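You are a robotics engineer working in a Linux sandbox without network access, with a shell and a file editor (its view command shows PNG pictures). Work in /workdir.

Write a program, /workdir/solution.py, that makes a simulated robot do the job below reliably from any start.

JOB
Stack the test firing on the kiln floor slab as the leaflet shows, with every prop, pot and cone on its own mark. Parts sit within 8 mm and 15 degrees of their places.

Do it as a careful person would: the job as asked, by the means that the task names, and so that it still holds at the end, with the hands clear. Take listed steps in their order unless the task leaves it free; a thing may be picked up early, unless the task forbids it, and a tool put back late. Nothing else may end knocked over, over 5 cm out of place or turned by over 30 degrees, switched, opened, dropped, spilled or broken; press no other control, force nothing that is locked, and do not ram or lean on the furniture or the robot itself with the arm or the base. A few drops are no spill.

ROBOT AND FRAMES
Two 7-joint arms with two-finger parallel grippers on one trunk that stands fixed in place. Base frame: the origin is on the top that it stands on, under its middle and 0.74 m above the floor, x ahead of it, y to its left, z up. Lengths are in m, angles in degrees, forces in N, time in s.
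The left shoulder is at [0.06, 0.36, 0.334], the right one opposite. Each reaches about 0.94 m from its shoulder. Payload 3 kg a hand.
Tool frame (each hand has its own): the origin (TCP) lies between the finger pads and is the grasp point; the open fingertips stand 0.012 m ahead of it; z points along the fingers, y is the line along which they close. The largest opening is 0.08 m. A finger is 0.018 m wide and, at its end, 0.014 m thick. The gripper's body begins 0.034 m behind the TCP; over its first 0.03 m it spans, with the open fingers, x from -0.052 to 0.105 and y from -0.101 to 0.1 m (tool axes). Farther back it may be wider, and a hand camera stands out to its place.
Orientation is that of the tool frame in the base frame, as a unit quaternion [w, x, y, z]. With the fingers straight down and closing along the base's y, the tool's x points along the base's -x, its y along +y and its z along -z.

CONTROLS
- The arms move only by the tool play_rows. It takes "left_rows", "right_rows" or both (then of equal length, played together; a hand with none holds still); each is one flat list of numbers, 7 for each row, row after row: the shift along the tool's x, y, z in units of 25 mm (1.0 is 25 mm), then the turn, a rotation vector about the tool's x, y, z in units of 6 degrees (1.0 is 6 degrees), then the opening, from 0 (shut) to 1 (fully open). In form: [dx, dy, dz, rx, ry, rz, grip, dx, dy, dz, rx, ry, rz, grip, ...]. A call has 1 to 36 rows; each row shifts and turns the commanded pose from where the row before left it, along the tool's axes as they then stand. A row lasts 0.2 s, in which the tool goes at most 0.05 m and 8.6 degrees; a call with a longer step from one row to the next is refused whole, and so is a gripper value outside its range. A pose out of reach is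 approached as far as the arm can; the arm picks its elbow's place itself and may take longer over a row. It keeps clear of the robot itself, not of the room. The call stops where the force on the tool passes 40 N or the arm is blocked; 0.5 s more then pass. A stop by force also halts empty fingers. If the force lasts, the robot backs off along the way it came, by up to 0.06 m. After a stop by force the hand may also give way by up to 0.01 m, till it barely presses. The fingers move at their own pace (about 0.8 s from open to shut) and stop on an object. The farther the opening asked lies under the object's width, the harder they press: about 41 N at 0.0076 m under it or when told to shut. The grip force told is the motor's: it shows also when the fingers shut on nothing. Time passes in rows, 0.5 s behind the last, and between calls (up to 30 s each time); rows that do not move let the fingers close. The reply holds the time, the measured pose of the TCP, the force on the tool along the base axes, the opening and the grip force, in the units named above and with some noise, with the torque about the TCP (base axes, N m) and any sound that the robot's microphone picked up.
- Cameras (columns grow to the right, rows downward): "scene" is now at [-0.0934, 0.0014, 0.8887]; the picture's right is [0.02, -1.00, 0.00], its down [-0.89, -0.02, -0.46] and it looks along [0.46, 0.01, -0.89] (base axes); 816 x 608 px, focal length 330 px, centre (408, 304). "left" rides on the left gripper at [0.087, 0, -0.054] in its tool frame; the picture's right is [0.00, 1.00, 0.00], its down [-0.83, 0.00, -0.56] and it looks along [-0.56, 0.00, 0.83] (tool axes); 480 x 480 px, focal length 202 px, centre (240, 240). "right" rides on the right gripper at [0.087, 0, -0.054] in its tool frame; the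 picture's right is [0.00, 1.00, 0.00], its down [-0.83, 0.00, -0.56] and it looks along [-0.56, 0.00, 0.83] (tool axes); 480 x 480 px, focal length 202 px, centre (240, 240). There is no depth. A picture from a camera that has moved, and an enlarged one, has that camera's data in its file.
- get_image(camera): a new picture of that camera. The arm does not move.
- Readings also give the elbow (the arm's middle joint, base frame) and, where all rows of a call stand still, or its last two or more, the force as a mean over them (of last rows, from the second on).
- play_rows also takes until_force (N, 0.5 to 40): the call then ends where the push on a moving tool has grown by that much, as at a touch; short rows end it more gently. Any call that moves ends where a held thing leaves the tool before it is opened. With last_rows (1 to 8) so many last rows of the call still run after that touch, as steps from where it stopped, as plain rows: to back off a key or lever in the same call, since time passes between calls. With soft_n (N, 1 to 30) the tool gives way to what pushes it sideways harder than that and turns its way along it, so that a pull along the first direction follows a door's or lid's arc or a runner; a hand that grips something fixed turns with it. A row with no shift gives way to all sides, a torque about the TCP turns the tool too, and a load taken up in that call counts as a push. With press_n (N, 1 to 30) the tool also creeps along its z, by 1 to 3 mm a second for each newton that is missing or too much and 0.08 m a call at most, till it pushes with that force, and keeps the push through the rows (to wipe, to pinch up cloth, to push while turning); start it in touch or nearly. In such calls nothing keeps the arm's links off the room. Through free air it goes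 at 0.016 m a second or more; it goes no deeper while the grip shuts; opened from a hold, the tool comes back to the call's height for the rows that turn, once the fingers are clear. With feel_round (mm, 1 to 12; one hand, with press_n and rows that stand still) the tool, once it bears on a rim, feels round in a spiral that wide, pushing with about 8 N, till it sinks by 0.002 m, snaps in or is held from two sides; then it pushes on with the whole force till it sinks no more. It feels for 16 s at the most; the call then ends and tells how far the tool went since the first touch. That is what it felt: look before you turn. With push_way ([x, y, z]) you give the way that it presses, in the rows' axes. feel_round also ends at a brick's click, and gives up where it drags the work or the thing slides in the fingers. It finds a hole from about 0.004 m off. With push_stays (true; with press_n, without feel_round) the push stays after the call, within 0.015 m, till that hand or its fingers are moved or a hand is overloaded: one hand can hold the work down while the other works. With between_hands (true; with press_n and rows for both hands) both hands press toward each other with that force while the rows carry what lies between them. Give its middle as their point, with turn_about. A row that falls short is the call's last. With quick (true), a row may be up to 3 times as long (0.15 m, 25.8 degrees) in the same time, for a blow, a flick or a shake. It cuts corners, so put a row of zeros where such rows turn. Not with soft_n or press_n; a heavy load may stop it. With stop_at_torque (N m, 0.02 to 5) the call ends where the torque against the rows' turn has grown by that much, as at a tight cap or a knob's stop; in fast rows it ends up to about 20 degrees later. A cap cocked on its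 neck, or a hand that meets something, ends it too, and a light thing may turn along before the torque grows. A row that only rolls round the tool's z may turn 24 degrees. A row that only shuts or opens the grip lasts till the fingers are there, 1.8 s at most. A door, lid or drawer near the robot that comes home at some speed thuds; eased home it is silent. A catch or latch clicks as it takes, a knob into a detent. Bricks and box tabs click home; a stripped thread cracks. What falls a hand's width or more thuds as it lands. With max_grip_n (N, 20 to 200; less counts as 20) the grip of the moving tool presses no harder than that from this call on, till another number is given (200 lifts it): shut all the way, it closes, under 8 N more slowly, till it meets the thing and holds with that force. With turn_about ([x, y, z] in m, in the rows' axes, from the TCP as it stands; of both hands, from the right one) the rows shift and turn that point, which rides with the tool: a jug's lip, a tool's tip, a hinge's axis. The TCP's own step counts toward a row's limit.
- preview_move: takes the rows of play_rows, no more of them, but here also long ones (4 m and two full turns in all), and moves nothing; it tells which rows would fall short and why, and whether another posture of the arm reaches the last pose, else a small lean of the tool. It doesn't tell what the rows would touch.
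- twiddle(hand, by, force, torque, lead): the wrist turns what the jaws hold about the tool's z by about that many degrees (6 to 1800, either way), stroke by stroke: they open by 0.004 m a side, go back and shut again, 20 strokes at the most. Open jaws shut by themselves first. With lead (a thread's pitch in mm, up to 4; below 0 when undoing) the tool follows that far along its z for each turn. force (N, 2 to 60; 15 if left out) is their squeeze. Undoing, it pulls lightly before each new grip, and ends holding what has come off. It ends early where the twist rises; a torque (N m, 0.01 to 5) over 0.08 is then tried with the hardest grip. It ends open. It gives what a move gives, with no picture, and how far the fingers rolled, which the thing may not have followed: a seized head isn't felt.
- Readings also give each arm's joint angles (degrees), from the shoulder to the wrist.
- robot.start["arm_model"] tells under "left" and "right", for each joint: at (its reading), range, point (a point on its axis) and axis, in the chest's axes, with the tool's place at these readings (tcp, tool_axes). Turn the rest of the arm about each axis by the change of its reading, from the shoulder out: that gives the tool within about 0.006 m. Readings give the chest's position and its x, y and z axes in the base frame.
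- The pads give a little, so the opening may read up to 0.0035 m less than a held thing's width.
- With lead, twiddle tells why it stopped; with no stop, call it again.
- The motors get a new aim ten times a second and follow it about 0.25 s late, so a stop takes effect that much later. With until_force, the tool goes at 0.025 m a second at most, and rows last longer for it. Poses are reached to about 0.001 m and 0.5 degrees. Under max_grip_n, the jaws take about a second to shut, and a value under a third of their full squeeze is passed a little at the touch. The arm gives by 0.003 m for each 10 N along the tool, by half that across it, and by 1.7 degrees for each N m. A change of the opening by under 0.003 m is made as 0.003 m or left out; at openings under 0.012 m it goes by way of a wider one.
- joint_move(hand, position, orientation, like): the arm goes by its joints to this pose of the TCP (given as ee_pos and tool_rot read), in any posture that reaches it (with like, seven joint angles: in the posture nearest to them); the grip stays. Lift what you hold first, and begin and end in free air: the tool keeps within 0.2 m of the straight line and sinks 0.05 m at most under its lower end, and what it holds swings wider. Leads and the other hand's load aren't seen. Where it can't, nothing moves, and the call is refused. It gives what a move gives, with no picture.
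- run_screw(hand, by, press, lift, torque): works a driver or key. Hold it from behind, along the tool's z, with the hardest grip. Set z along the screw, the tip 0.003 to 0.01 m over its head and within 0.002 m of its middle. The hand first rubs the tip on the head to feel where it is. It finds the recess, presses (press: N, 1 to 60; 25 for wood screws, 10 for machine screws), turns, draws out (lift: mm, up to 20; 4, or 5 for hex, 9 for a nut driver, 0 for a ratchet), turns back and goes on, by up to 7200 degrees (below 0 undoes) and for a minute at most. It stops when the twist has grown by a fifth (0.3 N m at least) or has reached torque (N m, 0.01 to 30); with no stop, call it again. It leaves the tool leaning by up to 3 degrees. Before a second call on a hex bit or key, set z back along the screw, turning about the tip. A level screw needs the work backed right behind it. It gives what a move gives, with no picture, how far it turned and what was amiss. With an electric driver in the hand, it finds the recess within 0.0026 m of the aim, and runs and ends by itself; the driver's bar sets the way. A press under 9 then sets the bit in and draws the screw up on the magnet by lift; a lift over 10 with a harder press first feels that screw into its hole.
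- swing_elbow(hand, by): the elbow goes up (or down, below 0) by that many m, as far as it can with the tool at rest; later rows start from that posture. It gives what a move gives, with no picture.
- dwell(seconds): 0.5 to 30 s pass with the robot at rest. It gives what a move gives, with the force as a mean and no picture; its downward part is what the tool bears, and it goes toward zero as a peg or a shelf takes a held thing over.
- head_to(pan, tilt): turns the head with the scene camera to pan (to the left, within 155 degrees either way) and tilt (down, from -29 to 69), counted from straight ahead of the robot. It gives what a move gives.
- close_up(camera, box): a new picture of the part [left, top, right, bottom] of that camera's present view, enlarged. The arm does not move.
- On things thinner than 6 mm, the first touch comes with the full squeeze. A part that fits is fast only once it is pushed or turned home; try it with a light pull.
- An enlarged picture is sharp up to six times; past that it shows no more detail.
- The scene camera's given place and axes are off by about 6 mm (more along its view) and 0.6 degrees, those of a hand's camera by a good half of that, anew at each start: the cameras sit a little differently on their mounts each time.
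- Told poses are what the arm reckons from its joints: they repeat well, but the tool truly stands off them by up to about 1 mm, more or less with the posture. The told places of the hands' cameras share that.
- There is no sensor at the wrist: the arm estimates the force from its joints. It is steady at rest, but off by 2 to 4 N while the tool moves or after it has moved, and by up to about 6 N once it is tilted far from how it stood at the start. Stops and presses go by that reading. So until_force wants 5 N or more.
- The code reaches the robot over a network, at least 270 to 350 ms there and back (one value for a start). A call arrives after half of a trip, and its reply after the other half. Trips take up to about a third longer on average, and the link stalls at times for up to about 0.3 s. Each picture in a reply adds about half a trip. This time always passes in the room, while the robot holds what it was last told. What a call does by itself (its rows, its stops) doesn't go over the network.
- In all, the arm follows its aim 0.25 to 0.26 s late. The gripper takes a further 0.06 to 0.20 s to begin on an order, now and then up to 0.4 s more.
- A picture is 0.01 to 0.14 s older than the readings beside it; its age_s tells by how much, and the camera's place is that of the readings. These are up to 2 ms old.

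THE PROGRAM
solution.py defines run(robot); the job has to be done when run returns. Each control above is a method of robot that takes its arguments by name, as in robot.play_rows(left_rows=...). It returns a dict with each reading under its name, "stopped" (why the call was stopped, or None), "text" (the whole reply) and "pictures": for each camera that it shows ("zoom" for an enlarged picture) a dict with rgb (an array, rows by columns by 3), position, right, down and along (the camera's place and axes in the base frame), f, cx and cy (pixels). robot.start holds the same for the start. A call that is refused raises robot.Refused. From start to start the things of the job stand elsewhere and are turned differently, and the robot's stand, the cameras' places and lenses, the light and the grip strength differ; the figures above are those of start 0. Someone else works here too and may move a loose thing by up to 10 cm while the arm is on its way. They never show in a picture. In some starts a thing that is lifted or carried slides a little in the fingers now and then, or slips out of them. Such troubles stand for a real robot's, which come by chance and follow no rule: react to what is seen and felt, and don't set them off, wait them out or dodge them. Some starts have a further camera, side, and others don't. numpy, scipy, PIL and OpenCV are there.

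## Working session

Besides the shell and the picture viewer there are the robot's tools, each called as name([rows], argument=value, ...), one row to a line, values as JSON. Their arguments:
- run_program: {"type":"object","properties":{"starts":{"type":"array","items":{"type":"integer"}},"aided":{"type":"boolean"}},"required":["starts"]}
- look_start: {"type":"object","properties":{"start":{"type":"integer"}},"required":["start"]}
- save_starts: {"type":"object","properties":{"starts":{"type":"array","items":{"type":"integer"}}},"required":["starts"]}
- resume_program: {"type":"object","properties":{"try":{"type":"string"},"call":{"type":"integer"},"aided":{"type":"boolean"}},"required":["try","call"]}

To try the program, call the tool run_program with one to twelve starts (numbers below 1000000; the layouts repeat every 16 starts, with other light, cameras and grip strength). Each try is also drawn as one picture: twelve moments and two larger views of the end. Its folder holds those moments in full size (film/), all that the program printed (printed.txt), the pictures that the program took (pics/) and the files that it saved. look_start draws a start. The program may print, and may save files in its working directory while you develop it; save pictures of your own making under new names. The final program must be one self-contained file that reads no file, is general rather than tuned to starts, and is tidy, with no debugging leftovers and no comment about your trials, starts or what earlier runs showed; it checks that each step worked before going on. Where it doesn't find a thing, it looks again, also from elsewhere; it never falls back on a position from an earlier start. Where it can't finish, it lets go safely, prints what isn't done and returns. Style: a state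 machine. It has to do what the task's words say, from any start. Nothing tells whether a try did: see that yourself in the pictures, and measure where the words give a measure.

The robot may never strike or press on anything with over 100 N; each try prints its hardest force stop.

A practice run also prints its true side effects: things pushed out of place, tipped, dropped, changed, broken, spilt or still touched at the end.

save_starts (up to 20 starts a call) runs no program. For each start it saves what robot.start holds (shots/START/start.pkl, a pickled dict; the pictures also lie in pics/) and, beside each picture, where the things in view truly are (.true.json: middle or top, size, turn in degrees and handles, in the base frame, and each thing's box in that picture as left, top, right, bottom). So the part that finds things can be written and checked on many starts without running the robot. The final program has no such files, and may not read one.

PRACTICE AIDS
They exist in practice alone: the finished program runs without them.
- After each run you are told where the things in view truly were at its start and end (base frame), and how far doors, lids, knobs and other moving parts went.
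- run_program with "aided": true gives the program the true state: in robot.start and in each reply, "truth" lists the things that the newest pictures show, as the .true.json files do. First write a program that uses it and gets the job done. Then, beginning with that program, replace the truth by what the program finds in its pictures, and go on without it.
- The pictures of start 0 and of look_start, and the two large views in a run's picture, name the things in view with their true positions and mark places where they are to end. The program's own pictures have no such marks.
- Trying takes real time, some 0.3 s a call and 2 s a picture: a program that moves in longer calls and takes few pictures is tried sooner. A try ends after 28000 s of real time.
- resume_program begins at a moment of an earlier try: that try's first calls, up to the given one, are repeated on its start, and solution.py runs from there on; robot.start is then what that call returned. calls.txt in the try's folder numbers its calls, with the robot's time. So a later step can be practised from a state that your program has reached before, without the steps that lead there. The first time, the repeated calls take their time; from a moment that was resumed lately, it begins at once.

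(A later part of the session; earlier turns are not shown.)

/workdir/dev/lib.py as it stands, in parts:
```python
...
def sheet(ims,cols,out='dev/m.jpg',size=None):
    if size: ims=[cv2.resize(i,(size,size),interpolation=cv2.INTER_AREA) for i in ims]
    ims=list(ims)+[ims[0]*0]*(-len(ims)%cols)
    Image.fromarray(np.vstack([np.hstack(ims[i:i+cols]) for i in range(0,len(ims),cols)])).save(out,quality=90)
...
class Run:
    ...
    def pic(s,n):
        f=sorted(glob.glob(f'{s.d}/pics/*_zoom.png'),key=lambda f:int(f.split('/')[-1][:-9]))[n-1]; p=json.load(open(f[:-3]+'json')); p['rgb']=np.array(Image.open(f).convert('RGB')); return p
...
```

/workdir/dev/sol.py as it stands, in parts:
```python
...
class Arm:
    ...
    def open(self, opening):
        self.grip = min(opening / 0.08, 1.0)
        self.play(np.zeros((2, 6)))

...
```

run_program(starts=[35,8,51,3,11,12,27], aided=true)

```text
start 35: the program ran to its end; ended at 858 s after 526 calls; force stops 0; side effects: none; picture: runs/016_start35/film.png
truly, at the start (base frame, m): kiln floor slab middle [0.45, 0.023, 0.009], turned 88.0 degrees; kiln prop middle [0.612, -0.359, 0.03], turned -161.0 degrees; kiln prop middle [0.689, -0.156, 0.03], turned -64.0 degrees; kiln prop middle [0.635, -0.203, 0.039], turned 127.0 degrees; round kiln shelf middle [0.47, -0.231, 0.033], turned 91.0 degrees; green bud vase middle [0.647, 0.068, 0.024], turned 33.0 degrees; blue test beaker middle [0.612, -0.03, 0.02], turned -133.0 degrees; red thumb pot middle [0.469, 0.408, 0.019], turned 52.0 degrees; yellow brush jar middle [0.666, 0.352, 0.021], turned 29.0 degrees; cone holder middle [0.357, 0.276, 0.017], turned -73.0 degrees; pink firing cone middle [0.588, 0.243, 0.037], turned 90.0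 degrees; white firing cone middle [0.587, 0.298, 0.037], turned 90.0 degrees; teal firing cone middle [0.588, 0.188, 0.037], turned 90.0 degrees; kiln furniture board middle [0.512, -0.23, 0.015], turned 91.0 degrees; test ware board middle [0.488, 0.242, 0.005], turned 90.0 degrees
truly, at the end (base frame, m): kiln floor slab middle [0.45, 0.023, 0.009], turned 88.0 degrees; kiln prop middle [0.475, -0.026, 0.048], turned 124.0 degrees; kiln prop middle [0.48, 0.071, 0.048], turned 26.0 degrees; kiln prop middle [0.394, 0.026, 0.048], turned -173.0 degrees; round kiln shelf middle [0.451, 0.023, 0.082], turned 88.0 degrees; green bud vase middle [0.421, -0.022, 0.042], turned 66.0 degrees; blue test beaker middle [0.424, 0.071, 0.038], turned 151.0 degrees; red thumb pot middle [0.422, -0.019, 0.105], turned -82.0 degrees; yellow brush jar middle [0.427, 0.067, 0.107], turned 6.0 degrees; cone holder middle [0.497, 0.022, 0.094], turned 88.0 degrees; pink firing cone middle [0.496, -0.008, 0.119], turned 91.0 degrees; white firing cone middle [0.497, 0.021, 0.119], turned 30.0 degrees; teal firing cone middle [0.498, 0.051, 0.119], turned 45.0 degrees
Setback: the left arm was stopped on its way
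Setback: dropped on purpose
Setback: dropped on purpose
The test firing is stacked.

start 8: the program ran to its end; ended at 668 s after 428 calls; force stops 0; side effects: none; picture: runs/016_start8/film.png
truly, at the start (base frame, m): kiln floor slab middle [0.471, 0.001, 0.009], turned 94.0 degrees; kiln prop middle [0.609, -0.237, 0.039], turned -176.0 degrees; kiln prop middle [0.573, -0.404, 0.03], turned 31.0 degrees; kiln prop middle [0.678, -0.108, 0.03], turned 56.0 degrees; round kiln shelf middle [0.458, -0.229, 0.033], turned 86.0 degrees; green bud vase middle [0.441, 0.277, 0.033], turned -139.0 degrees; blue test beaker middle [0.651, -0.004, 0.02], turned -61.0 degrees; red thumb pot middle [0.396, 0.181, 0.028], turned -72.0 degrees; yellow brush jar middle [0.625, 0.096, 0.021], turned 149.0 degrees; cone holder middle [0.521, 0.185, 0.017], turned -12.0 degrees; pink firing cone middle [0.592, 0.257, 0.037], turned 89.0 degrees; white firing cone middle [0.593, 0.312, 0.037], turned 89.0 degrees; teal firing cone middle [0.591, 0.202, 0.037], turned 89.0 degrees; test ware board middle [0.492, 0.259, 0.005], turned 89.0 degrees; kiln furniture board middle [0.5, -0.231, 0.015], turned 86.0 degrees; yellow painting shirt middle [0.261, 0.48, 0.033], its own corners (two of the hem, then the upper outer ends) [[0.345, 0.49, 0.002], [0.275, 0.476, 0.001], [0.216, 0.578, 0.001], [0.321, 0.406, 0.001]], the middle of its top edge [0.174, 0.506, 0.002], 21% lying open
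truly, at the end (base frame, m): kiln floor slab middle [0.471, 0.001, 0.009], turned 94.0 degrees; kiln prop middle [0.495, 0.052, 0.048], turned -86.0 degrees; kiln prop middle [0.501, -0.045, 0.048], turned -59.0 degrees; kiln prop middle [0.415, -0.003, 0.048], turned 86.0 degrees; round kiln shelf middle [0.479, -0.153, 0.029], turned 88.0 degrees; green bud vase middle [0.447, -0.047, 0.042], turned 131.0 degrees; blue test beaker middle [0.441, 0.046, 0.038], turned 29.0 degrees; red thumb pot middle [0.396, 0.181, 0.028], turned -72.0 degrees; yellow brush jar middle [0.625, 0.096, 0.021], turned 149.0 degrees; cone holder middle [0.521, 0.185, 0.017], turned -12.0 degrees; pink firing cone middle [0.592, 0.257, 0.037], turned 89.0 degrees; white firing cone middle [0.593, 0.312, 0.037], turned 89.0 degrees; teal firing cone middle [0.591, 0.202, 0.037], turned 89.0 degrees
truly, parts that move: green mailer front wall turns from 90 (shut) to 0 (open) degrees: 0 at the start, 0 to 0 on the way, 0 at the end
Setback: dropped on purpose
Not done; not on their marks: shelf, cone holder, teal cone, white cone, pink cone, yellow jar, red pot.

start 51: the program ran to its end; ended at 1000 s after 548 calls; force stops 0; side effects: none; picture: runs/016_start51/film.png
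truly, at the start (base frame, m): kiln floor slab middle [0.45, 0.023, 0.009], turned 88.0 degrees; kiln prop middle [0.612, -0.359, 0.03], turned -161.0 degrees; kiln prop middle [0.689, -0.156, 0.03], turned -64.0 degrees; kiln prop middle [0.635, -0.203, 0.039], turned 127.0 degrees; round kiln shelf middle [0.47, -0.231, 0.033], turned 91.0 degrees; green bud vase middle [0.647, 0.068, 0.024], turned 33.0 degrees; blue test beaker middle [0.612, -0.03, 0.02], turned -133.0 degrees; red thumb pot middle [0.469, 0.408, 0.019], turned 52.0 degrees; yellow brush jar middle [0.666, 0.352, 0.021], turned 29.0 degrees; cone holder middle [0.357, 0.276, 0.017], turned -73.0 degrees; pink firing cone middle [0.588, 0.243, 0.037], turned 90.0 degrees; white firing cone middle [0.587, 0.298, 0.037], turned 90.0 degrees; teal firing cone middle [0.588, 0.188, 0.037], turned 90.0 degrees; kiln furniture board middle [0.512, -0.23, 0.015], turned 91.0 degrees; test ware board middle [0.488, 0.242, 0.005], turned 90.0 degrees; yellow painting shirt middle [0.261, 0.48, 0.033], its own corners (two of the hem, then the upper outer ends) [[0.345, 0.49, 0.002], [0.275, 0.476, 0.001], [0.216, 0.578, 0.001], [0.321, 0.406, 0.001]], the middle of its top edge [0.174, 0.506, 0.002], 21% lying open
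truly, at the end (base frame, m): kiln floor slab middle [0.45, 0.023, 0.009], turned 88.0 degrees; kiln prop middle [0.475, -0.026, 0.048], turned 123.0 degrees; kiln prop middle [0.48, 0.07, 0.048], turned 25.0 degrees; kiln prop middle [0.394, 0.025, 0.048], turned -173.0 degrees; round kiln shelf middle [0.45, 0.023, 0.082], turned 88.0 degrees; green bud vase middle [0.422, -0.022, 0.042], turned 123.0 degrees; blue test beaker middle [0.425, 0.071, 0.038], turned -44.0 degrees; red thumb pot middle [0.469, 0.408, 0.019], turned 52.0 degrees; yellow brush jar middle [0.666, 0.352, 0.021], turned 29.0 degrees; cone holder middle [0.534, 0.127, 0.014], turned 5.0 degrees; pink firing cone middle [0.588, 0.243, 0.037], turned 90.0 degrees; white firing cone middle [0.587, 0.298, 0.037], turned 90.0 degrees; teal firing cone middle [0.628, -0.074, 0.028], turned 180.0 degrees
Setback: dropped on purpose
Setback: no way was found to bring the cone holder to its mark
Setback: no way was found to bring the cone holder to its mark
Setback: no way was found to bring the cone holder to its mark
Setback: no way was found to bring the cone holder to its mark
Setback: no way was found to bring the cone holder to its mark
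Setback: no way was found to bring the cone holder to its mark
Setback: no way was found to bring the cone holder to its mark
Setback: no way was found to bring the cone holder to its mark
Not done; not on their marks: cone holder, teal cone, white cone, pink cone, yellow jar, red pot.

start 3: the program ran to its end; ended at 908 s after 554 calls; force stops 0; side effects: none; picture: runs/016_start3/film.png
truly, at the start (base frame, m): kiln floor slab middle [0.45, 0.023, 0.009], turned 88.0 degrees; kiln prop middle [0.612, -0.359, 0.03], turned -161.0 degrees; kiln prop middle [0.689, -0.156, 0.03], turned -64.0 degrees; kiln prop middle [0.635, -0.203, 0.039], turned 127.0 degrees; round kiln shelf middle [0.47, -0.231, 0.033], turned 91.0 degrees; green bud vase middle [0.647, 0.068, 0.024], turned 33.0 degrees; blue test beaker middle [0.612, -0.03, 0.02], turned -133.0 degrees; red thumb pot middle [0.469, 0.408, 0.019], turned 52.0 degrees; yellow brush jar middle [0.666, 0.352, 0.021], turned 29.0 degrees; cone holder middle [0.357, 0.276, 0.017], turned -73.0 degrees; pink firing cone middle [0.588, 0.243, 0.037], turned 90.0 degrees; white firing cone middle [0.587, 0.298, 0.037], turned 90.0 degrees; teal firing cone middle [0.588, 0.188, 0.037], turned 90.0 degrees; test ware board middle [0.488, 0.242, 0.005], turned 90.0 degrees; kiln furniture board middle [0.512, -0.23, 0.015], turned 91.0 degrees; yellow painting shirt middle [0.261, 0.48, 0.033], its own corners (two of the hem, then the upper outer ends) [[0.345, 0.49, 0.002], [0.275, 0.476, 0.001], [0.216, 0.578, 0.001], [0.321, 0.406, 0.001]], the middle of its top edge [0.174, 0.506, 0.002], 21% lying open
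truly, at the end (base frame, m): kiln floor slab middle [0.45, 0.023, 0.009], turned 88.0 degrees; kiln prop middle [0.476, -0.026, 0.048], turned 124.0 degrees; kiln prop middle [0.48, 0.07, 0.048], turned 41.0 degrees; kiln prop middle [0.394, 0.025, 0.048], turned 168.0 degrees; round kiln shelf middle [0.451, 0.025, 0.082], turned 88.0 degrees; green bud vase middle [0.422, -0.022, 0.042], turned 1.0 degrees; blue test beaker middle [0.425, 0.071, 0.038], turned -45.0 degrees; red thumb pot middle [0.423, -0.017, 0.105], turned -77.0 degrees; yellow brush jar middle [0.428, 0.068, 0.107], turned -37.0 degrees; cone holder middle [0.497, 0.026, 0.094], turned 88.0 degrees; pink firing cone middle [0.496, -0.004, 0.119], turned 60.0 degrees; white firing cone middle [0.497, 0.026, 0.119], turned 47.0 degrees; teal firing cone middle [0.498, 0.056, 0.119], turned 75.0 degrees
Setback: the right hand was stopped on its way
Setback: dropped on purpose
Setback: dropped on purpose
Setback: dropped on purpose
The test firing is stacked.

start 11: the program ran to its end; ended at 965 s after 603 calls; force stops 0; side effects: none; picture: runs/016_start11/film.png
truly, at the start (base frame, m): kiln floor slab middle [0.449, 0.116, 0.009], turned 88.0 degrees; kiln prop middle [0.674, -0.14, 0.03], turned -153.0 degrees; kiln prop middle [0.648, -0.012, 0.03], turned -38.0 degrees; kiln prop middle [0.611, -0.284, 0.03], turned 100.0 degrees; round kiln shelf middle [0.458, -0.14, 0.033], turned 90.0 degrees; green bud vase middle [0.384, 0.364, 0.033], turned 56.0 degrees; blue test beaker middle [0.662, 0.248, 0.02], turned 152.0 degrees; red thumb pot middle [0.66, 0.399, 0.019], turned -72.0 degrees; yellow brush jar middle [0.321, 0.434, 0.021], turned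 -29.0 degrees; cone holder middle [0.651, 0.101, 0.008], turned -64.0 degrees; pink firing cone middle [0.612, 0.376, 0.037], turned 98.0 degrees; white firing cone middle [0.604, 0.431, 0.037], turned 98.0 degrees; teal firing cone middle [0.619, 0.322, 0.037], turned 98.0 degrees; kiln furniture board middle [0.5, -0.14, 0.015], turned 90.0 degrees; test ware board middle [0.513, 0.362, 0.005], turned 98.0 degrees; firing leaflet middle [0.228, 0.115, 0.133], turned 89.0 degrees
truly, at the end (base frame, m): kiln floor slab middle [0.449, 0.116, 0.009], turned 88.0 degrees; kiln prop middle [0.479, 0.164, 0.048], turned -48.0 degrees; kiln prop middle [0.393, 0.117, 0.048], turned 7.0 degrees; kiln prop middle [0.477, 0.067, 0.048], turned 148.0 degrees; round kiln shelf middle [0.45, 0.117, 0.082], turned 88.0 degrees; green bud vase middle [0.42, 0.071, 0.042], turned 23.0 degrees; blue test beaker middle [0.424, 0.164, 0.038], turned 130.0 degrees; red thumb pot middle [0.422, 0.076, 0.105], turned -125.0 degrees; yellow brush jar middle [0.425, 0.161, 0.107], turned 44.0 degrees; cone holder middle [0.495, 0.117, 0.094], turned 88.0 degrees; pink firing cone middle [0.493, 0.088, 0.119], turned 143.0 degrees; white firing cone middle [0.494, 0.117, 0.119], turned 38.0 degrees; teal firing cone middle [0.496, 0.147, 0.119], turned -53.0 degrees; test ware board middle [0.513, 0.362, 0.005], turned 98.0 degrees
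Setback: dropped on purpose
Setback: dropped on purpose
Setback: dropped on purpose
Setback: the fingers did not close on the yellow jar
Setback: the left hand was stopped on its way
The test firing is stacked.

start 12: the program ran to its end; ended at 567 s after 366 calls; force stops 0; side effects: none; picture: runs/016_start12/film.png
truly, at the start (base frame, m): kiln floor slab middle [0.454, 0.024, 0.009], turned 84.0 degrees; kiln prop middle [0.694, 0.079, 0.03], turned -170.0 degrees; kiln prop middle [0.592, -0.435, 0.03], turned 157.0 degrees; kiln prop middle [0.437, -0.42, 0.03], turned -75.0 degrees; round kiln shelf middle [0.478, -0.226, 0.033], turned 99.0 degrees; green bud vase middle [0.526, 0.187, 0.033], turned 129.0 degrees; blue test beaker middle [0.437, 0.381, 0.02], turned -163.0 degrees; red thumb pot middle [0.597, 0.468, 0.019], turned -160.0 degrees; yellow brush jar middle [0.411, 0.435, 0.021], turned -94.0 degrees; cone holder middle [0.66, 0.178, 0.008], turned 94.0 degrees; pink firing cone middle [0.6, 0.24, 0.037], turned 90.0 degrees; white firing cone middle [0.6, 0.295, 0.037], turned 90.0 degrees; teal firing cone middle [0.6, 0.185, 0.037], turned 90.0 degrees; test ware board middle [0.5, 0.24, 0.005], turned 90.0 degrees; kiln furniture board middle [0.519, -0.22, 0.015], turned 99.0 degrees; firing leaflet middle [0.223, 0.014, 0.133], turned 93.0 degrees
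truly, at the end (base frame, m): kiln floor slab middle [0.454, 0.024, 0.009], turned 84.0 degrees; kiln prop middle [0.399, 0.03, 0.048], turned 40.0 degrees; kiln prop middle [0.477, -0.028, 0.048], turned -143.0 degrees; kiln prop middle [0.488, 0.069, 0.048], turned -75.0 degrees; round kiln shelf middle [0.468, -0.014, 0.082], turned 86.0 degrees; green bud vase middle [0.422, -0.02, 0.042], turned -156.0 degrees; blue test beaker middle [0.433, 0.074, 0.038], turned -164.0 degrees; red thumb pot middle [0.597, 0.468, 0.019], turned -160.0 degrees; yellow brush jar middle [0.411, 0.435, 0.021], turned -94.0 degrees; cone holder middle [0.66, 0.178, 0.008], turned 94.0 degrees; pink firing cone middle [0.6, 0.24, 0.037], turned 90.0 degrees; white firing cone middle [0.6, 0.295, 0.037], turned 90.0 degrees; teal firing cone middle [0.6, 0.185, 0.037], turned 90.0 degrees
Setback: dropped on purpose
Not done; not on their marks: blue beaker, green vase, prop, prop, prop, shelf, cone holder, teal cone, white cone, pink cone, yellow jar, red pot.

start 27: the program ran to its end; ended at 863 s after 528 calls; force stops 0; side effects: none; picture: runs/016_start27/film.png
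truly, at the start (base frame, m): kiln floor slab middle [0.449, 0.116, 0.009], turned 88.0 degrees; kiln prop middle [0.674, -0.14, 0.03], turned -153.0 degrees; kiln prop middle [0.648, -0.012, 0.03], turned -38.0 degrees; kiln prop middle [0.611, -0.284, 0.03], turned 100.0 degrees; round kiln shelf middle [0.458, -0.14, 0.033], turned 90.0 degrees; green bud vase middle [0.384, 0.364, 0.033], turned 56.0 degrees; blue test beaker middle [0.662, 0.248, 0.02], turned 152.0 degrees; red thumb pot middle [0.66, 0.399, 0.019], turned -72.0 degrees; yellow brush jar middle [0.321, 0.434, 0.021], turned -29.0 degrees; cone holder middle [0.651, 0.101, 0.008], turned -64.0 degrees; pink firing cone middle [0.612, 0.376, 0.037], turned 98.0 degrees; white firing cone middle [0.604, 0.431, 0.037], turned 98.0 degrees; teal firing cone middle [0.619, 0.322, 0.037], turned 98.0 degrees; test ware board middle [0.513, 0.362, 0.005], turned 98.0 degrees; kiln furniture board middle [0.5, -0.14, 0.015], turned 90.0 degrees; firing leaflet middle [0.228, 0.115, 0.133], turned 89.0 degrees
truly, at the end (base frame, m): kiln floor slab middle [0.449, 0.116, 0.009], turned 88.0 degrees; kiln prop middle [0.479, 0.162, 0.048], turned -64.0 degrees; kiln prop middle [0.394, 0.119, 0.048], turned 15.0 degrees; kiln prop middle [0.476, 0.066, 0.048], turned 145.0 degrees; round kiln shelf middle [0.45, 0.118, 0.082], turned 88.0 degrees; green bud vase middle [0.42, 0.071, 0.042], turned -4.0 degrees; blue test beaker middle [0.424, 0.165, 0.038], turned 153.0 degrees; red thumb pot middle [0.422, 0.077, 0.105], turned -178.0 degrees; yellow brush jar middle [0.426, 0.161, 0.107], turned -26.0 degrees; cone holder middle [0.494, 0.115, 0.094], turned 88.0 degrees; pink firing cone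 middle [0.494, 0.085, 0.119], turned -68.0 degrees; white firing cone middle [0.494, 0.114, 0.119], turned 113.0 degrees; teal firing cone middle [0.495, 0.144, 0.119], turned -37.0 degrees; test ware board middle [0.513, 0.362, 0.005], turned 98.0 degrees
truly, parts that move: green mailer front wall turns from 90 (shut) to 0 (open) degrees: 0 at the start, 0 to 0 on the way, 0 at the end
Setback: dropped on purpose
Setback: dropped on purpose
Setback: dropped on purpose
The test firing is stacked.
```

```bash
cd /workdir && for s in 8 12 51; do grep -A45 "DROP " runs/016_start$s/log.txt | grep -v "swing None\|route\|glide None" | cut -c1-170 | head -32; echo; done; python3 - <<'E'
from PIL import Image
import glob
ims=[]
for s in (8,12,51):
    im=Image.open(f'/workdir/runs/016_start{s}/film.png'); print(im.size)
E
```

```text
292 c175 p69 DROP shelf 0.35 (524.8 -155.8 124.5 yaw88 tilt179.8@-1)
297 c177 p69 SETBACK dropped on purpose
297 c177 p69 == RECOVER
299 c178 p69 == INSPECT
308 c184 p71 == SURVEY
340 c212 p87 == TAKE_STOCK
340 c212 p87 seek shelf 0.83 (478.4 -160.2 18.9 yaw-2 tilt7.8@92) ERR[-0.6 -7.2 -10.1] tilt 5
340 c212 p87 == CHOOSE
340 c212 p87 transfer <right shelf cost 3.9 pitch 0 at [40.3 -23.3 6.5] open 69 goal (471.3 0.9 82.0 yaw4 tilt0.0) MARK>
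340 c212 p87 == APPROACH
355 c217 p89 track shelf <(477.3 -156.7 33.6 yaw-2 tilt10.2@110) e0.32 c0.96 s0.97> [-1.1 3.6 14.7] ERR[-1.7 -3.7 4.6] tilt 5
355 c217 p89 seek shelf 0.00 None 
355 c217 p89 == SURVEY
389 c245 p105 == TAKE_STOCK
389 c245 p105 seek shelf 0.84 (478.3 -160.1 19.0 yaw-2 tilt7.6@91) ERR[-0.7 -7.1 -10.0] tilt 5
389 c245 p105 == CHOOSE
389 c245 p105 transfer <right shelf cost 3.9 pitch 0 at [40.3 -23.3 6.5] open 69 goal (471.3 0.9 82.0 yaw4 tilt0.0) MARK>
389 c245 p105 == APPROACH
406 c250 p107 track shelf <(479.9 -153.8 21.6 yaw-3 tilt11.5@110) e0.32 c0.96 s0.99> [1.6 6.3 2.6] ERR[0.9 -0.8 -7.4] tilt 5
406 c250 p107 seek shelf 0.00 None 
406 c250 p107 == SURVEY

315 c179 p68 DROP shelf 0.85 (513.9 -16.5 127.2 yaw86 tilt179.6@77)
321 c181 p68 SETBACK dropped on purpose
321 c181 p68 == RECOVER
322 c182 p68 == INSPECT
331 c188 p70 review prop <(477.2 -27.4 48.0 yaw60 tilt0.0) e0.22 c0.15 s1.00> 0.71 was ERR[-0.4 0.9 0.2] tilt 0
331 c188 p70 track prop <(470.3 -25.2 48.0 yaw60 tilt0.0) e0.16 c0.24 s1.00> [-6.3 1.8 -0.2] ERR[-6.7 2.8 0.0] tilt 0
331 c188 p70 seek prop 0.57 (556.6 25.9 30.0 yaw-0 tilt7.2@52) ERR[68.6 -43.1 -18.0] tilt 0
331 c188 p70 review prop <(487.9 69.4 48.0 yaw0 tilt0.0) e0.55 c0.60 s1.00> 1.00 was ERR[-0.8 1.1 0.0] tilt 0
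331 c188 p70 track prop <(487.9 69.4 48.0 yaw0 tilt0.0) e0.56 c0.64 s1.00> [0.7 -0.7 -0.0] ERR[-0.1 0.4 0.0] tilt 0
331 c188 p70 seek prop 0.65 (554.5 -15.5 31.0 yaw0 tilt4.7@87) ERR[77.5 12.5 -17.0] tilt 0
331 c188 p70 review prop <(399.5 29.9 48.0 yaw-150 tilt0.0) e0.28 c0.40 s0.98> 1.03 was ERR[0.0 0.8 0.0] tilt 0
331 c188 p70 track prop <(399.5 29.9 48.0 yaw-150 tilt0.0) e0.31 c0.49 s0.98> [0.5 -0.9 0.0] ERR[0.5 -0.1 0.0] tilt 0
331 c188 p70 seek prop 0.00 None 
331 c188 p70 review green <(423.7 -17.1 41.5 yaw75 tilt0.0) e0.09 c0.00 s1.00> 2.70 was ERR[-0.1 0.9 -0.5] tilt 0
331 c188 p70 track green <(423.7 -17.1 41.5 yaw75 tilt0.0) e0.09 c0.00 s1.00> [1.8 2.0 0.0] ERR[1.7 2.9 -0.5] tilt 0
331 c188 p70 seek green 0.00 None 
331 c188 p70 review blue <(432.2 74.1 38.0 yaw0 tilt0.0) e0.52 c0.53 s1.00> 0.85 was ERR[-0.7 0.9 0.0] tilt 0
331 c188 p70 track blue <(432.2 74.1 38.0 yaw0 tilt0.0) e0.52 c0.53 s1.00> [-0.1 -0.8 -0.0] ERR[-0.8 0.1 0.0] tilt 0
331 c188 p70 seek blue 0.00 None 
331 c188 p70 == SURVEY
370 c216 p86 == TAKE_STOCK
370 c216 p86 review slab <(454.2 24.1 9.0 yaw-6 tilt0.0) e0.22 c0.88 s1.00> 0.57 was ERR[0.2 0.6 0.0] tilt 0
370 c216 p86 review prop <(552.8 -15.8 30.0 yaw0 tilt0.0) e0.23 c0.76 s0.99> 1.92 was ERR[77.5 12.5 -17.0] tilt 0
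370 c216 p86 review prop <(558.0 24.7 30.0 yaw-0 tilt0.0) e0.26 c0.85 s1.00> 1.90 was ERR[68.6 -43.1 -18.0] tilt 0
370 c216 p86 seek slab 0.00 None 
370 c216 p86 == SURVEY
406 c246 p102 == TAKE_STOCK
406 c246 p102 seek slab 0.00 None 
406 c246 p102 == SURVEY

343 c202 p78 DROP holder 0.50 (517.3 138.6 120.4 yaw-43 tilt179.9@-111)
346 c204 p78 SETBACK dropped on purpose
346 c204 p78 == RECOVER
348 c205 p78 == INSPECT
357 c211 p80 == SURVEY
386 c239 p96 == TAKE_STOCK
386 c239 p96 seek holder 0.37 (521.1 4.8 72.1 yaw-95 tilt94.3@175) ERR[-12.9 -122.2 58.1] tilt 90
386 c239 p96 == CHOOSE
386 c239 p96 transfer <left shelf cost 0.3 pitch 0 at [-23.3 -40.3 -3.3] open 69 goal (469.0 -228.6 33.0 yaw-62 tilt0.0) spot>
386 c239 p96 == APPROACH
424 c244 p98 track shelf <(450.8 24.5 82.4 yaw-2 tilt0.0) e0.94 c0.95 s0.95> [0.6 0.5 0.0] ERR[-0.2 0.5 0.4] tilt 0
424 c244 p98 == GRASP
431 c246 p98 width 58.10 59.00
433 c248 p99 follow shelf <(448.9 23.1 127.7 yaw-1 tilt0.3) e0.89 c0.92 s0.74>  0.01 [-0.1 -1.6 1.0] ERR[-0.1 0.1 0.7] tilt 0
433 c248 p99 == CARRY
433 c248 p99 delivery <left shelf cost 0.4 pitch 0 at [-23.3 -40.3 -3.3] open 69 goal (469.0 -228.6 33.0 yaw-62 tilt0.0) spot>
438 c251 p99 == SET_DOWN
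438 c252 p100 follow shelf <(468.8 -227.7 77.7 yaw-62 tilt0.1) e0.94 c0.93 s0.74>  0.01 [-0.0 -0.4 -1.2] ERR[-0.2 0.3 0.7] tilt 0
442 c254 p101 follow shelf <(469.6 -228.3 38.5 yaw-62 tilt0.1) e0.97 c0.93 s0.74>  -0.00 [-0.0 0.3 1.4] ERR[-0.4 -0.3 0.5] tilt 0
444 c255 p101 down [-0.3 -0.7 0.8] [-0.2 -1.9 0.8]
448 c257 p101 == CHECK
448 c259 p103 track shelf <(469.1 -229.2 33.0 yaw-62 tilt0.0) e0.94 c0.94 s0.95> [0.1 -0.7 0.0] ERR[0.1 -0.2 0.0] tilt 0
448 c259 p103 == CHOOSE
448 c259 p103 == INSPECT
458 c265 p105 review green <(422.5 -22.7 41.5 yaw90 tilt0.0) e0.91 c1.00 s1.00> 4.47 was ERR[-2.4 -2.9 -3.1] tilt 0
458 c265 p105 track green <(422.5 -22.7 41.5 yaw90 tilt0.0) e0.91 c1.00 s1.00> [2.9 2.2 2.6] ERR[0.5 -0.7 -0.5] tilt 0
458 c265 p105 == CHOOSE
458 c265 p105 transfer <left holder cost 0.6 pitch 0 at [0.0 15.0 -3.7] open 38 goal (628.2 -54.0 45.0 yaw-95 tilt90.0@175) spot>
458 c265 p105 == APPROACH
465 c270 p107 track holder <(521.4 3.1 64.2 yaw-88 tilt98.1@-178) e0.26 c1.00 s1.00> [0.3 -1.7 -7.9] ERR[-12.6 -123.9 50.2] tilt 90

(1280, 1000)
(1280, 1000)
(1280, 1000)
```

```bash
cd /workdir && cat dev/show.py; grep -n "seek holder\|track holder\|transfer" runs/016_start51/log.txt | sed -n 8,22p | cut -c1-170; cat > dev/t15.py <<'E'
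from lib import *
ims=[Run('016_start8').pic(88)['rgb'],Run('016_start12').pic(69)['rgb'],Run('016_start51').pic(79)['rgb'],Run('016_start51').pic(106)['rgb']]
sheet(ims,2,size=480)
E
python3 dev/t15.py
```

```text
from lib import *
ims=[]
for a in sys.argv[1:]:
    if '_' in a: R=Run(a); continue
    im=R.pic(int(a))['rgb'].copy(); cv2.putText(im,a,(5,20),0,.7,(255,0,255),2); ims.append(im)
sheet(ims,min(len(ims),4),size=480 if len(ims)<5 else 400)
177:318 c188 p74 transfer <right holder cost 5.3 pitch 0 at [0.0 -15.0 3.7] open 38 goal (628.2 -54.0 8.0 yaw-103 tilt0.0) spot>
182:330 c195 p76 track holder <(357.1 276.4 17.0 yaw-163 tilt0.0) e0.90 c0.92 s1.00> [0.8 0.2 -0.0] ERR[0.1 0.4 -0.0] tilt 0
209:386 c239 p96 seek holder 0.37 (521.1 4.8 72.1 yaw-95 tilt94.3@175) ERR[-12.9 -122.2 58.1] tilt 90
211:386 c239 p96 transfer <left shelf cost 0.3 pitch 0 at [-23.3 -40.3 -3.3] open 69 goal (469.0 -228.6 33.0 yaw-62 tilt0.0) spot>
234:458 c265 p105 transfer <left holder cost 0.6 pitch 0 at [0.0 15.0 -3.7] open 38 goal (628.2 -54.0 45.0 yaw-95 tilt90.0@175) spot>
237:465 c270 p107 track holder <(521.4 3.1 64.2 yaw-88 tilt98.1@-178) e0.26 c1.00 s1.00> [0.3 -1.7 -7.9] ERR[-12.6 -123.9 50.2] tilt 90
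238:465 c270 p107 seek holder 0.62 (534.0 127.7 14.2 yaw99 tilt89.1@95) ERR[-0.0 0.7 0.2] tilt 90
240:465 c270 p107 transfer <left shelf cost 0.4 pitch 0 at [-23.3 -40.3 -3.3] open 69 goal (449.4 23.2 82.0 yaw-2 tilt0.0) MARK>
258:501 c291 p115 transfer <left teal cost 0.2 pitch 0 at [0.0 -0.0 -5.5] open 23 goal (628.2 -73.9 28.0 yaw90 tilt0.0) spot>
276:532 c310 p122 transfer None
295:598 c344 p140 transfer None
314:664 c378 p158 transfer None
334:730 c412 p176 transfer None
354:796 c446 p194 transfer None
375:862 c480 p212 transfer None
```

View /workdir/dev/m.jpg

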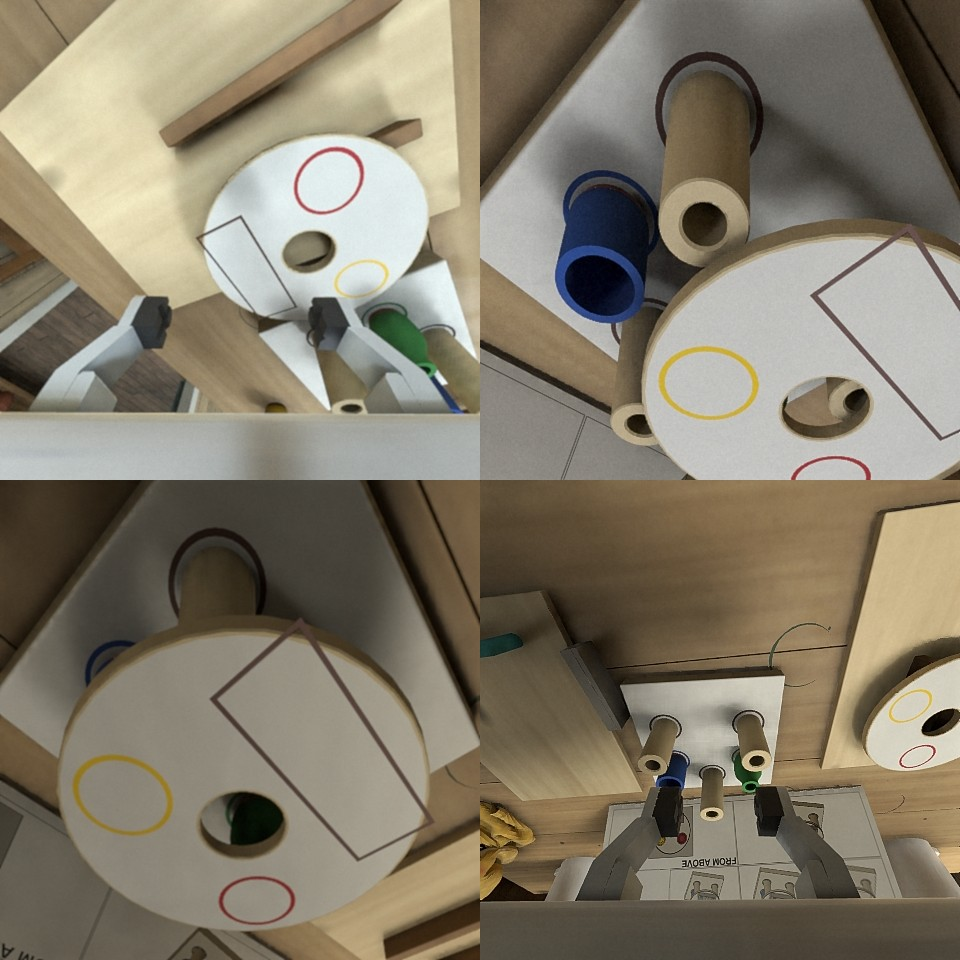

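```bash
cd /workdir && for s in 11 35 3 27; do echo "--- $s"; grep -n "DROP \|SETBACK\|seek\|transfer\|review\|stopped" runs/016_start$s/log.txt | sed -n '14,$p' | grep -v "transfer.*MARK>" | cut -c1-165; done
```

```text
--- 11
59:124 c64 p25 DROP blue 0.50 (550.5 185.4 86.5 yaw120 tilt165.0@121)
60:128 c66 p25 SETBACK dropped on purpose
74:155 c95 p41 seek blue 0.76 (579.0 168.2 16.3 yaw-55 tilt88.3@-31) ERR[-1.0 1.2 0.3] tilt 89
76:155 c95 p41 transfer <left blue cost 3.8 pitch -30 at [-4.0 -0.1 5.0] open 43 goal (542.5 422.4 29.0 yaw-62 tilt0.0) spot>
80:172 c100 p43 seek blue 0.83 (579.3 167.7 16.2 yaw-53 tilt88.7@-31) ERR[-0.7 0.7 0.2] tilt 89
81:172 c100 p43 review holder <(650.7 101.5 8.0 yaw-153 tilt0.0) e0.91 c0.92 s0.79> 2.77 was ERR[-1.3 -2.1 -0.0] tilt 0
82:172 c100 p43 review teal <(616.6 326.8 37.0 yaw0 tilt0.0) e1.00 c0.78 s1.00> 4.29 was ERR[-1.3 0.6 -0.0] tilt 0
103:217 c125 p52 review pink <(611.4 376.0 37.0 yaw0 tilt0.0) e0.99 c1.00 s1.00> 1.99 was ERR[-2.1 1.3 -0.0] tilt 0
135:268 c158 p65 glide stopped in row 5 (left hand): the force on the tool changed by as much as was asked; the commanded pose now lies on the row's line, as far alo
235:437 c266 p104 DROP holder 0 (650.2 99.1 119.7 yaw116 tilt179.7@-5)
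236:441 c268 p104 SETBACK dropped on purpose
252:484 c303 p122 seek holder 0.90 (649.2 98.2 8.0 yaw-154 tilt0.0) ERR[-0.8 -2.8 -0.0] tilt 0
268:526 c320 p128 glide stopped in row 5 (right hand): the force on the tool changed by as much as was asked; the commanded pose now lies on the row's line, as far a
286:556 c337 p133 DROP teal 1.00 (495.7 145.9 161.4 yaw-15 tilt179.8@128)
287:560 c339 p133 SETBACK dropped on purpose
305:600 c374 p151 seek teal 0.98 (495.6 146.5 118.5 yaw-0 tilt0.0) ERR[-0.4 0.5 -0.5] tilt 0
357:695 c430 p171 SETBACK the fingers did not close on the yellow jar
373:737 c464 p189 review yellow <(319.8 432.8 23.6 yaw-1 tilt12.8@56) e0.10 c0.00 s1.00> 3.03 was ERR[73.4 24.3 0.0] tilt 0
374:737 c464 p189 seek yellow 0.70 (246.2 409.1 21.0 yaw0 tilt0.0) ERR[-0.8 -0.9 -0.0] tilt 0
376:737 c464 p189 transfer <left yellow cost 6.8 pitch 45 at [0.0 0.0 5.0] open 44 goal (639.7 227.3 21.0 yaw-120 tilt0.0) spot>
390:771 c480 p194 glide stopped in row 4 (left hand): the force on the tool changed by as much as was asked; the commanded pose now lies on the row's line, as far al
409:807 c502 p202 glide stopped in row 4 (left hand): the force on the tool changed by as much as was asked; the commanded pose now lies on the row's line, as far al
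413:811 c506 p204 review teal <(495.9 147.2 118.6 yaw1 tilt1.7) e0.95 c1.00 s0.80> 1.38 was ERR[-1.0 1.2 -0.5] tilt 0
427:832 c517 p208 glide stopped in row 7 (left hand): the held thing left the tool; the commanded pose is now the measured one [0.2 -0.3 0.8]
428:832 c517 p208 SETBACK the left hand was stopped on its way
447:875 c552 p226 seek red 0.67 (687.9 304.5 17.6 yaw121 tilt82.7@128) ERR[-2.1 0.5 1.6] tilt 81
449:875 c552 p226 transfer <left red cost 2.7 pitch -15 at [-4.0 -0.1 13.0] open 48 goal (600.8 441.9 28.0 yaw-83 tilt0.0) spot>
453:887 c558 p228 seek red 0.67 (688.9 305.7 17.3 yaw121 tilt80.8@128) ERR[-1.1 1.7 1.3] tilt 81
--- 35
79:156 c84 p33 swing stopped (left hand): the held thing left the tool; the commanded pose is now the measured one [46.7 21.5 0.0 131.8 0.0 26.9 -88.3] [34.0 31.8 1.
80:156 c84 p33 SETBACK the left arm was stopped on its way
97:197 c119 p51 seek green 0.79 (627.0 -20.9 17.1 yaw-0 tilt84.4@10) ERR[-1.0 0.1 1.1] tilt 84
99:197 c119 p51 transfer <left green cost 3.7 pitch -30 at [-4.0 -0.1 -4.8] open 44 goal (627.6 -54.0 23.5 yaw-111 tilt0.0) spot>
103:213 c124 p53 seek green 0.76 (625.1 -21.1 16.6 yaw2 tilt87.4@10) ERR[-2.9 -0.1 0.6] tilt 84
105:213 c124 p53 transfer <left green cost 4.0 pitch -30 at [-4.0 -0.0 -4.8] open 44 goal (627.6 -54.0 23.5 yaw-110 tilt0.0) spot>
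108:219 c127 p55 seek green 0.78 (626.8 -20.8 16.9 yaw13 tilt85.6@10) ERR[-1.2 0.2 0.9] tilt 84
157:316 c182 p74 glide stopped in row 5 (right hand): the force on the tool changed by as much as was asked; the commanded pose now lies on the row's line, as far al
176:347 c202 p82 glide stopped in row 5 (right hand): the force on the tool changed by as much as was asked; the commanded pose now lies on the row's line, as far al
224:433 c255 p102 transfer <right holder cost 5.3 pitch 0 at [0.0 -15.0 3.7] open 38 goal (627.6 65.4 8.0 yaw-73 tilt0.0) spot>
275:530 c310 p120 DROP teal 0 (587.6 187.2 119.5 yaw105 tilt179.9@142)
276:533 c312 p120 SETBACK dropped on purpose
291:575 c347 p138 seek teal 0.90 (586.6 188.5 37.0 yaw-0 tilt0.0) ERR[-0.4 0.5 -0.0] tilt 0
332:651 c390 p154 glide stopped in row 4 (left hand): the force on the tool changed by as much as was asked; the commanded pose now lies on the row's line, as far al
336:657 c395 p156 glide stopped in row 4 (left hand): the force on the tool changed by as much as was asked; the commanded pose now lies on the row's line, as far al
340:663 c400 p158 glide stopped in row 10 (left hand): the force on the tool changed by as much as was asked; the commanded pose now lies on the row's line, as far a
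356:688 c415 p163 DROP pink 0.50 (557.8 113.7 210.5 yaw105 tilt179.8@97)
357:692 c417 p163 SETBACK dropped on purpose
372:735 c452 p181 seek pink 0.97 (557.2 114.8 28.0 yaw-0 tilt0.0) ERR[0.2 -0.2 0.0] tilt 0
408:802 c492 p196 glide stopped in row 5 (left hand): the force on the tool changed by as much as was asked; the commanded pose now lies on the row's line, as far al
412:806 c496 p198 review pink <(494.7 -6.6 118.5 yaw-0 tilt0.0) e0.92 c0.94 s0.75> 2.68 was ERR[0.1 -0.8 -0.5] tilt 0
438:850 c524 p209 review pink <(495.4 -7.2 118.5 yaw-0 tilt0.0) e0.96 c0.97 s0.75> 2.19 was ERR[0.7 -1.0 -0.5] tilt 0
--- 3
54:125 c60 p24 glide stopped in row 6 (right hand): the held thing left the tool; the commanded pose is now the measured one [0.2 -0.2 -0.5]
55:125 c60 p24 SETBACK the right hand was stopped on its way
68:156 c89 p40 seek blue 0.96 (609.0 -26.2 20.0 yaw-0 tilt0.0) ERR[1.0 0.8 -0.0] tilt 0
100:215 c121 p51 DROP green 0.90 (443.9 -19.6 82.8 yaw-144 tilt179.9@108)
101:219 c123 p51 SETBACK dropped on purpose
119:266 c158 p69 seek green 0.89 (444.8 -20.0 41.5 yaw0 tilt0.0) ERR[-0.2 -0.0 -0.5] tilt 0
151:331 c194 p83 glide stopped in row 4 (left hand): the force on the tool changed by as much as was asked; the commanded pose now lies on the row's line, as far alo
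168:361 c211 p88 DROP prop 0.90 (421.9 10.2 150.0 yaw-96 tilt179.8@-93)
169:365 c213 p88 SETBACK dropped on purpose
184:411 c248 p106 seek prop 0.93 (421.9 10.5 48.0 yaw-0 tilt0.0) ERR[-0.1 -0.5 0.0] tilt 0
270:558 c338 p140 transfer <right holder cost 5.3 pitch 0 at [0.0 -15.0 3.7] open 38 goal (628.6 -54.0 8.0 yaw-103 tilt0.0) spot>
379:763 c463 p185 DROP yellow 0.50 (568.6 176.8 183.6 yaw172 tilt179.8@176)
380:766 c465 p185 SETBACK dropped on purpose
397:814 c500 p203 seek yellow 0.90 (569.4 177.3 30.0 yaw0 tilt0.0) ERR[1.4 0.3 -0.0] tilt 0
437:889 c544 p219 review teal <(497.4 56.7 119.0 yaw-15 tilt0.0) e0.95 c1.00 s0.80> 1.83 was ERR[-0.6 -1.1 0.0] tilt 0
438:889 c544 p219 review white <(496.9 26.6 119.0 yaw-45 tilt0.0) e0.93 c1.00 s0.80> 1.73 was ERR[-0.4 -1.2 0.0] tilt 0
--- 27
65:134 c70 p28 glide stopped in row 5 (left hand): the force on the tool changed by as much as was asked; the commanded pose now lies on the row's line, as far along
100:193 c108 p41 DROP prop 0.50 (526.7 72.3 151.0 yaw-113 tilt179.4@-56)
101:197 c110 p41 SETBACK dropped on purpose
116:237 c145 p59 seek prop 0.84 (526.8 72.0 48.0 yaw0 tilt0.0) ERR[-0.2 0.0 -0.0] tilt 0
171:330 c202 p81 glide stopped in row 5 (right hand): the force on the tool changed by as much as was asked; the commanded pose now lies on the row's line, as far al
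213:409 c248 p96 DROP holder 0.95 (503.9 115.8 143.2 yaw-100 tilt180.0@0)
214:412 c250 p96 SETBACK dropped on purpose
220:424 c257 p98 review shelf <(448.5 117.8 82.8 yaw-2 tilt0.0) e0.58 c0.92 s1.00> 1.86 was ERR[-0.9 -1.4 -0.5] tilt 0
233:454 c285 p114 seek holder 0.80 (503.7 115.5 93.5 yaw-9 tilt0.0) ERR[-0.3 -0.5 -0.5] tilt 0
294:563 c349 p138 glide stopped in row 9 (left hand): the force on the tool changed by as much as was asked; the commanded pose now lies on the row's line, as far al
331:631 c388 p152 DROP yellow 0.80 (433.1 235.9 145.5 yaw58 tilt151.9@55)
332:634 c390 p152 SETBACK dropped on purpose
347:676 c426 p170 seek yellow 0.78 (487.4 222.4 16.9 yaw82 tilt95.0@-97) ERR[0.4 0.4 0.9] tilt 93
349:676 c426 p170 transfer <left yellow cost 6.6 pitch 30 at [-4.0 0.0 0.0] open 44 goal (484.7 363.4 26.0 yaw-157 tilt90.0@113) spot>
353:696 c431 p172 seek yellow 0.78 (487.5 222.3 17.0 yaw87 tilt91.3@-97) ERR[0.5 0.3 1.0] tilt 93
366:726 c448 p177 seek yellow 0.81 (480.7 363.2 24.2 yaw-62 tilt93.1@112) ERR[-0.3 0.2 0.2] tilt 94
368:726 c448 p177 transfer <left yellow cost 3.9 pitch -30 at [-4.0 -0.0 0.0] open 44 goal (484.7 421.9 30.0 yaw-98 tilt0.0) spot>
374:739 c455 p179 seek yellow 0.79 (480.7 363.2 24.3 yaw-67 tilt93.8@112) ERR[-0.3 0.2 0.3] tilt 94
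406:806 c494 p190 glide stopped in row 5 (left hand): the force on the tool changed by as much as was asked; the commanded pose now lies on the row's line, as far al
```

```bash
cd /workdir && sed -n 347,358p runs/016_start11/log.txt | cut -c1-200; sed -n 376,395p runs/016_start11/log.txt | cut -c1-200;  sed -n 320,346p runs/016_start35/log.txt | cut -c1-150; grep -h "transfer.*yellow" runs/014_start11/log.txt runs/016_start27/log.txt | cut -c1-170; python3 dev/show.py 016_start11 170 171 190 191
```

```text
673 c420 p169 track pink <(493.5 87.1 118.5 yaw45 tilt0.0) e0.94 c1.00 s0.78> [-0.4 0.9 -1.5] ERR[0.5 -0.9 -0.5] tilt 0
673 c420 p169 == CHOOSE
673 c420 p169 transfer <left yellow cost 3.4 pitch 30 at [0.0 0.0 0.0] open 44 goal (424.5 160.3 106.2 yaw-135 tilt0.0) MARK>
673 c420 p169 == APPROACH
677 c421 p169 route left 0.18 0.00
680 c422 p169 swing None [-7.4 -1.4 0.0 155.5 -13.5 54.7 -11.8] [11.7 -1.5 -19.1 155.5 -14.0 54.6 -11.4]
682 c423 p169 glide None [-1.3 0.6 -0.2]
682 c425 p171 track yellow <(320.4 434.3 21.0 yaw0 tilt0.0) e0.92 c0.68 s1.00> [2.7 0.1 0.0] ERR[-0.6 0.3 0.0] tilt 0
682 c425 p171 == GRASP
691 c428 p171 width 0.00 34.00
695 c430 p171 SETBACK the fingers did not close on the yellow jar
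695 c430 p171 == RECOVER
737 c464 p189 transfer <left yellow cost 6.8 pitch 45 at [0.0 0.0 5.0] open 44 goal (639.7 227.3 21.0 yaw-120 tilt0.0) spot>
737 c464 p189 == APPROACH
744 c465 p189 route left 0.42 0.00
746 c466 p189 swing None [-28.9 0.5 0.0 156.4 12.3 67.4 6.8] [-3.5 0.6 -25.4 156.4 12.7 67.6 6.7]
748 c469 p191 track yellow <(246.9 410.6 21.0 yaw0 tilt0.0) e0.92 c0.74 s1.00> [0.7 1.6 0.0] ERR[-0.1 0.6 0.0] tilt 0
748 c469 p191 == GRASP
754 c471 p191 width 29.90 34.00
757 c473 p192 follow yellow <(247.4 409.9 66.1 yaw0 tilt0.3) e0.97 c0.80 s0.92>  0.02 [-0.1 -0.1 0.9] ERR[-0.6 -0.1 0.1] tilt 0
757 c473 p192 == CARRY
757 c473 p192 delivery <left yellow cost 6.8 pitch 45 at [0.0 0.0 5.0] open 44 goal (639.7 227.3 21.0 yaw-120 tilt0.0) spot>
757 c473 p192 route left 0.25 0.00
766 c476 p192 == SET_DOWN
766 c477 p193 follow yellow <(639.6 226.4 66.6 yaw-120 tilt0.2) e0.94 c0.74 s0.94>  -0.01 [0.0 0.1 1.0] ERR[-0.4 0.4 0.6] tilt 0
769 c479 p194 follow yellow <(640.0 227.7 25.6 yaw-120 tilt0.2) e0.98 c0.74 s0.92>  -0.00 [-0.0 -0.0 -0.8] ERR[-0.0 -0.3 0.6] tilt 0
771 c480 p194 glide stopped in row 4 (left hand): the force on the tool changed by as much as was asked; the commanded pose now lies on the row's line, as far along as the tool got [0.3 0.5 -0.1]
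771 c480 p194 down [0.3 0.5 0.2] [0.8 0.7 2.7]
775 c482 p194 == CHECK
775 c484 p196 track yellow <(639.6 227.9 21.0 yaw-120 tilt0.0) e0.92 c0.64 s1.00> [-0.1 0.6 0.0] ERR[-0.4 -0.1 0.0] tilt 0
775 c484 p196 == CHOOSE
775 c484 p196 transfer <left yellow cost 0.4 pitch 0 at [0.0 0.0 0.0] open 44 goal (424.5 160.3 106.2 yaw-135 tilt0.0) MARK>
632 c377 p149 glide None [-1.3 0.4 -0.2]
634 c378 p149 width 12.30 12.84
636 c380 p150 follow white <(585.7 298.6 83.4 yaw-0 tilt0.0) e0.95 c0.92 s0.51>  -0.95 [0.0 -0.1 1.8] ERR[-1.3 0.6 1.4] tilt 0
636 c380 p150 == CARRY
636 c380 p150 delivery <left white cost 2.9 pitch 0 at [-0.0 0.0 -5.5] open 23 goal (496.4 21.5 120.0 yaw-60 tilt0.0) MARK>
636 c380 p150 route left 0.21 0.00
644 c383 p150 glide None [0.6 -0.9 0.6]
644 c383 p150 == SET_DOWN
644 c384 p151 follow white <(496.6 20.7 165.3 yaw-61 tilt0.3) e0.90 c0.91 s0.53>  -0.90 [0.0 -0.4 -0.3] ERR[0.6 1.7 1.3] tilt 0
644 c385 p152 realign holder <(496.2 20.8 93.5 yaw-2 tilt0.0) e0.94 c0.92 s0.77> [-0.2 -0.7 0.0] ERR[0.2 -0.2 -0.5] tilt 0
647 c387 p153 follow white <(495.5 20.9 134.6 yaw-60 tilt1.3) e0.85 c0.92 s0.42>  -0.85 [0.0 0.3 0.3] ERR[0.5 1.9 1.6] tilt 0
647 c388 p154 realign holder <(496.5 20.9 93.5 yaw-2 tilt0.0) e0.99 c0.83 s0.43> [0.4 0.0 0.0] ERR[0.5 -0.1 -0.5] tilt 0
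651 c390 p154 glide stopped in row 4 (left hand): the force on the tool changed by as much as was asked; the commanded pose now lies on the row's line
651 c390 p154 down [0.3 -0.4 11.5] [1.0 1.3 1.1]
653 c392 p155 follow white <(495.9 21.3 134.4 yaw-60 tilt0.3) e0.97 c0.92 s0.42>  -0.97 [0.0 -0.2 -0.0] ERR[-0.1 1.3 1.4] tilt 1
653 c393 p156 realign holder <(496.3 20.7 93.5 yaw-2 tilt0.0) e0.97 c0.77 s0.42> [-0.3 -0.1 0.0] ERR[0.3 -0.3 -0.5] tilt 0
657 c395 p156 glide stopped in row 4 (left hand): the force on the tool changed by as much as was asked; the commanded pose now lies on the row's line
657 c395 p156 down [0.9 -0.5 11.4] [1.0 0.8 1.0]
658 c397 p157 follow white <(496.3 20.7 134.5 yaw-61 tilt0.2) e0.97 c0.91 s0.42>  -0.97 [0.0 0.6 0.3] ERR[0.3 0.7 1.5] tilt 0
658 c398 p158 realign holder <(496.5 20.5 93.5 yaw-2 tilt0.0) e0.95 c0.82 s0.43> [0.2 -0.2 0.0] ERR[0.5 -0.5 -0.5] tilt 0
663 c400 p158 glide stopped in row 10 (left hand): the force on the tool changed by as much as was asked; the commanded pose now lies on the row's lin
663 c400 p158 down [0.8 1.2 0.7] [1.0 1.3 2.3]
667 c402 p158 == CHECK
667 c404 p160 track white <(496.7 20.1 118.5 yaw-60 tilt0.0) e0.89 c0.95 s0.74> [0.2 -0.4 -1.5] ERR[-0.3 -0.9 -0.5] tilt 0
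667 c404 p160 == CHOOSE
667 c404 p160 transfer <left pink cost 1.4 pitch 0 at [0.0 -0.0 -5.5] open 23 goal (495.4 -9.5 120.0 yaw-30 tilt0.0) MARK>
667 c404 p160 == APPROACH
501 c284 p110 transfer <left yellow cost 3.2 pitch 30 at [0.0 0.0 0.0] open 44 goal (424.6 159.8 106.2 yaw-135 tilt0.0) MARK>
607 c376 p149 transfer <left yellow cost 3.4 pitch 30 at [0.0 0.0 0.0] open 44 goal (424.8 161.7 106.3 yaw-135 tilt0.0) MARK>
676 c426 p170 transfer <left yellow cost 6.6 pitch 30 at [-4.0 0.0 0.0] open 44 goal (484.7 363.4 26.0 yaw-157 tilt90.0@113) spot>
726 c448 p177 transfer <left yellow cost 3.9 pitch -30 at [-4.0 -0.0 0.0] open 44 goal (484.7 421.9 30.0 yaw-98 tilt0.0) spot>
779 c477 p184 transfer <left yellow cost 0.8 pitch 15 at [0.0 0.0 0.0] open 44 goal (424.8 161.7 106.3 yaw172 tilt0.0) MARK>
```

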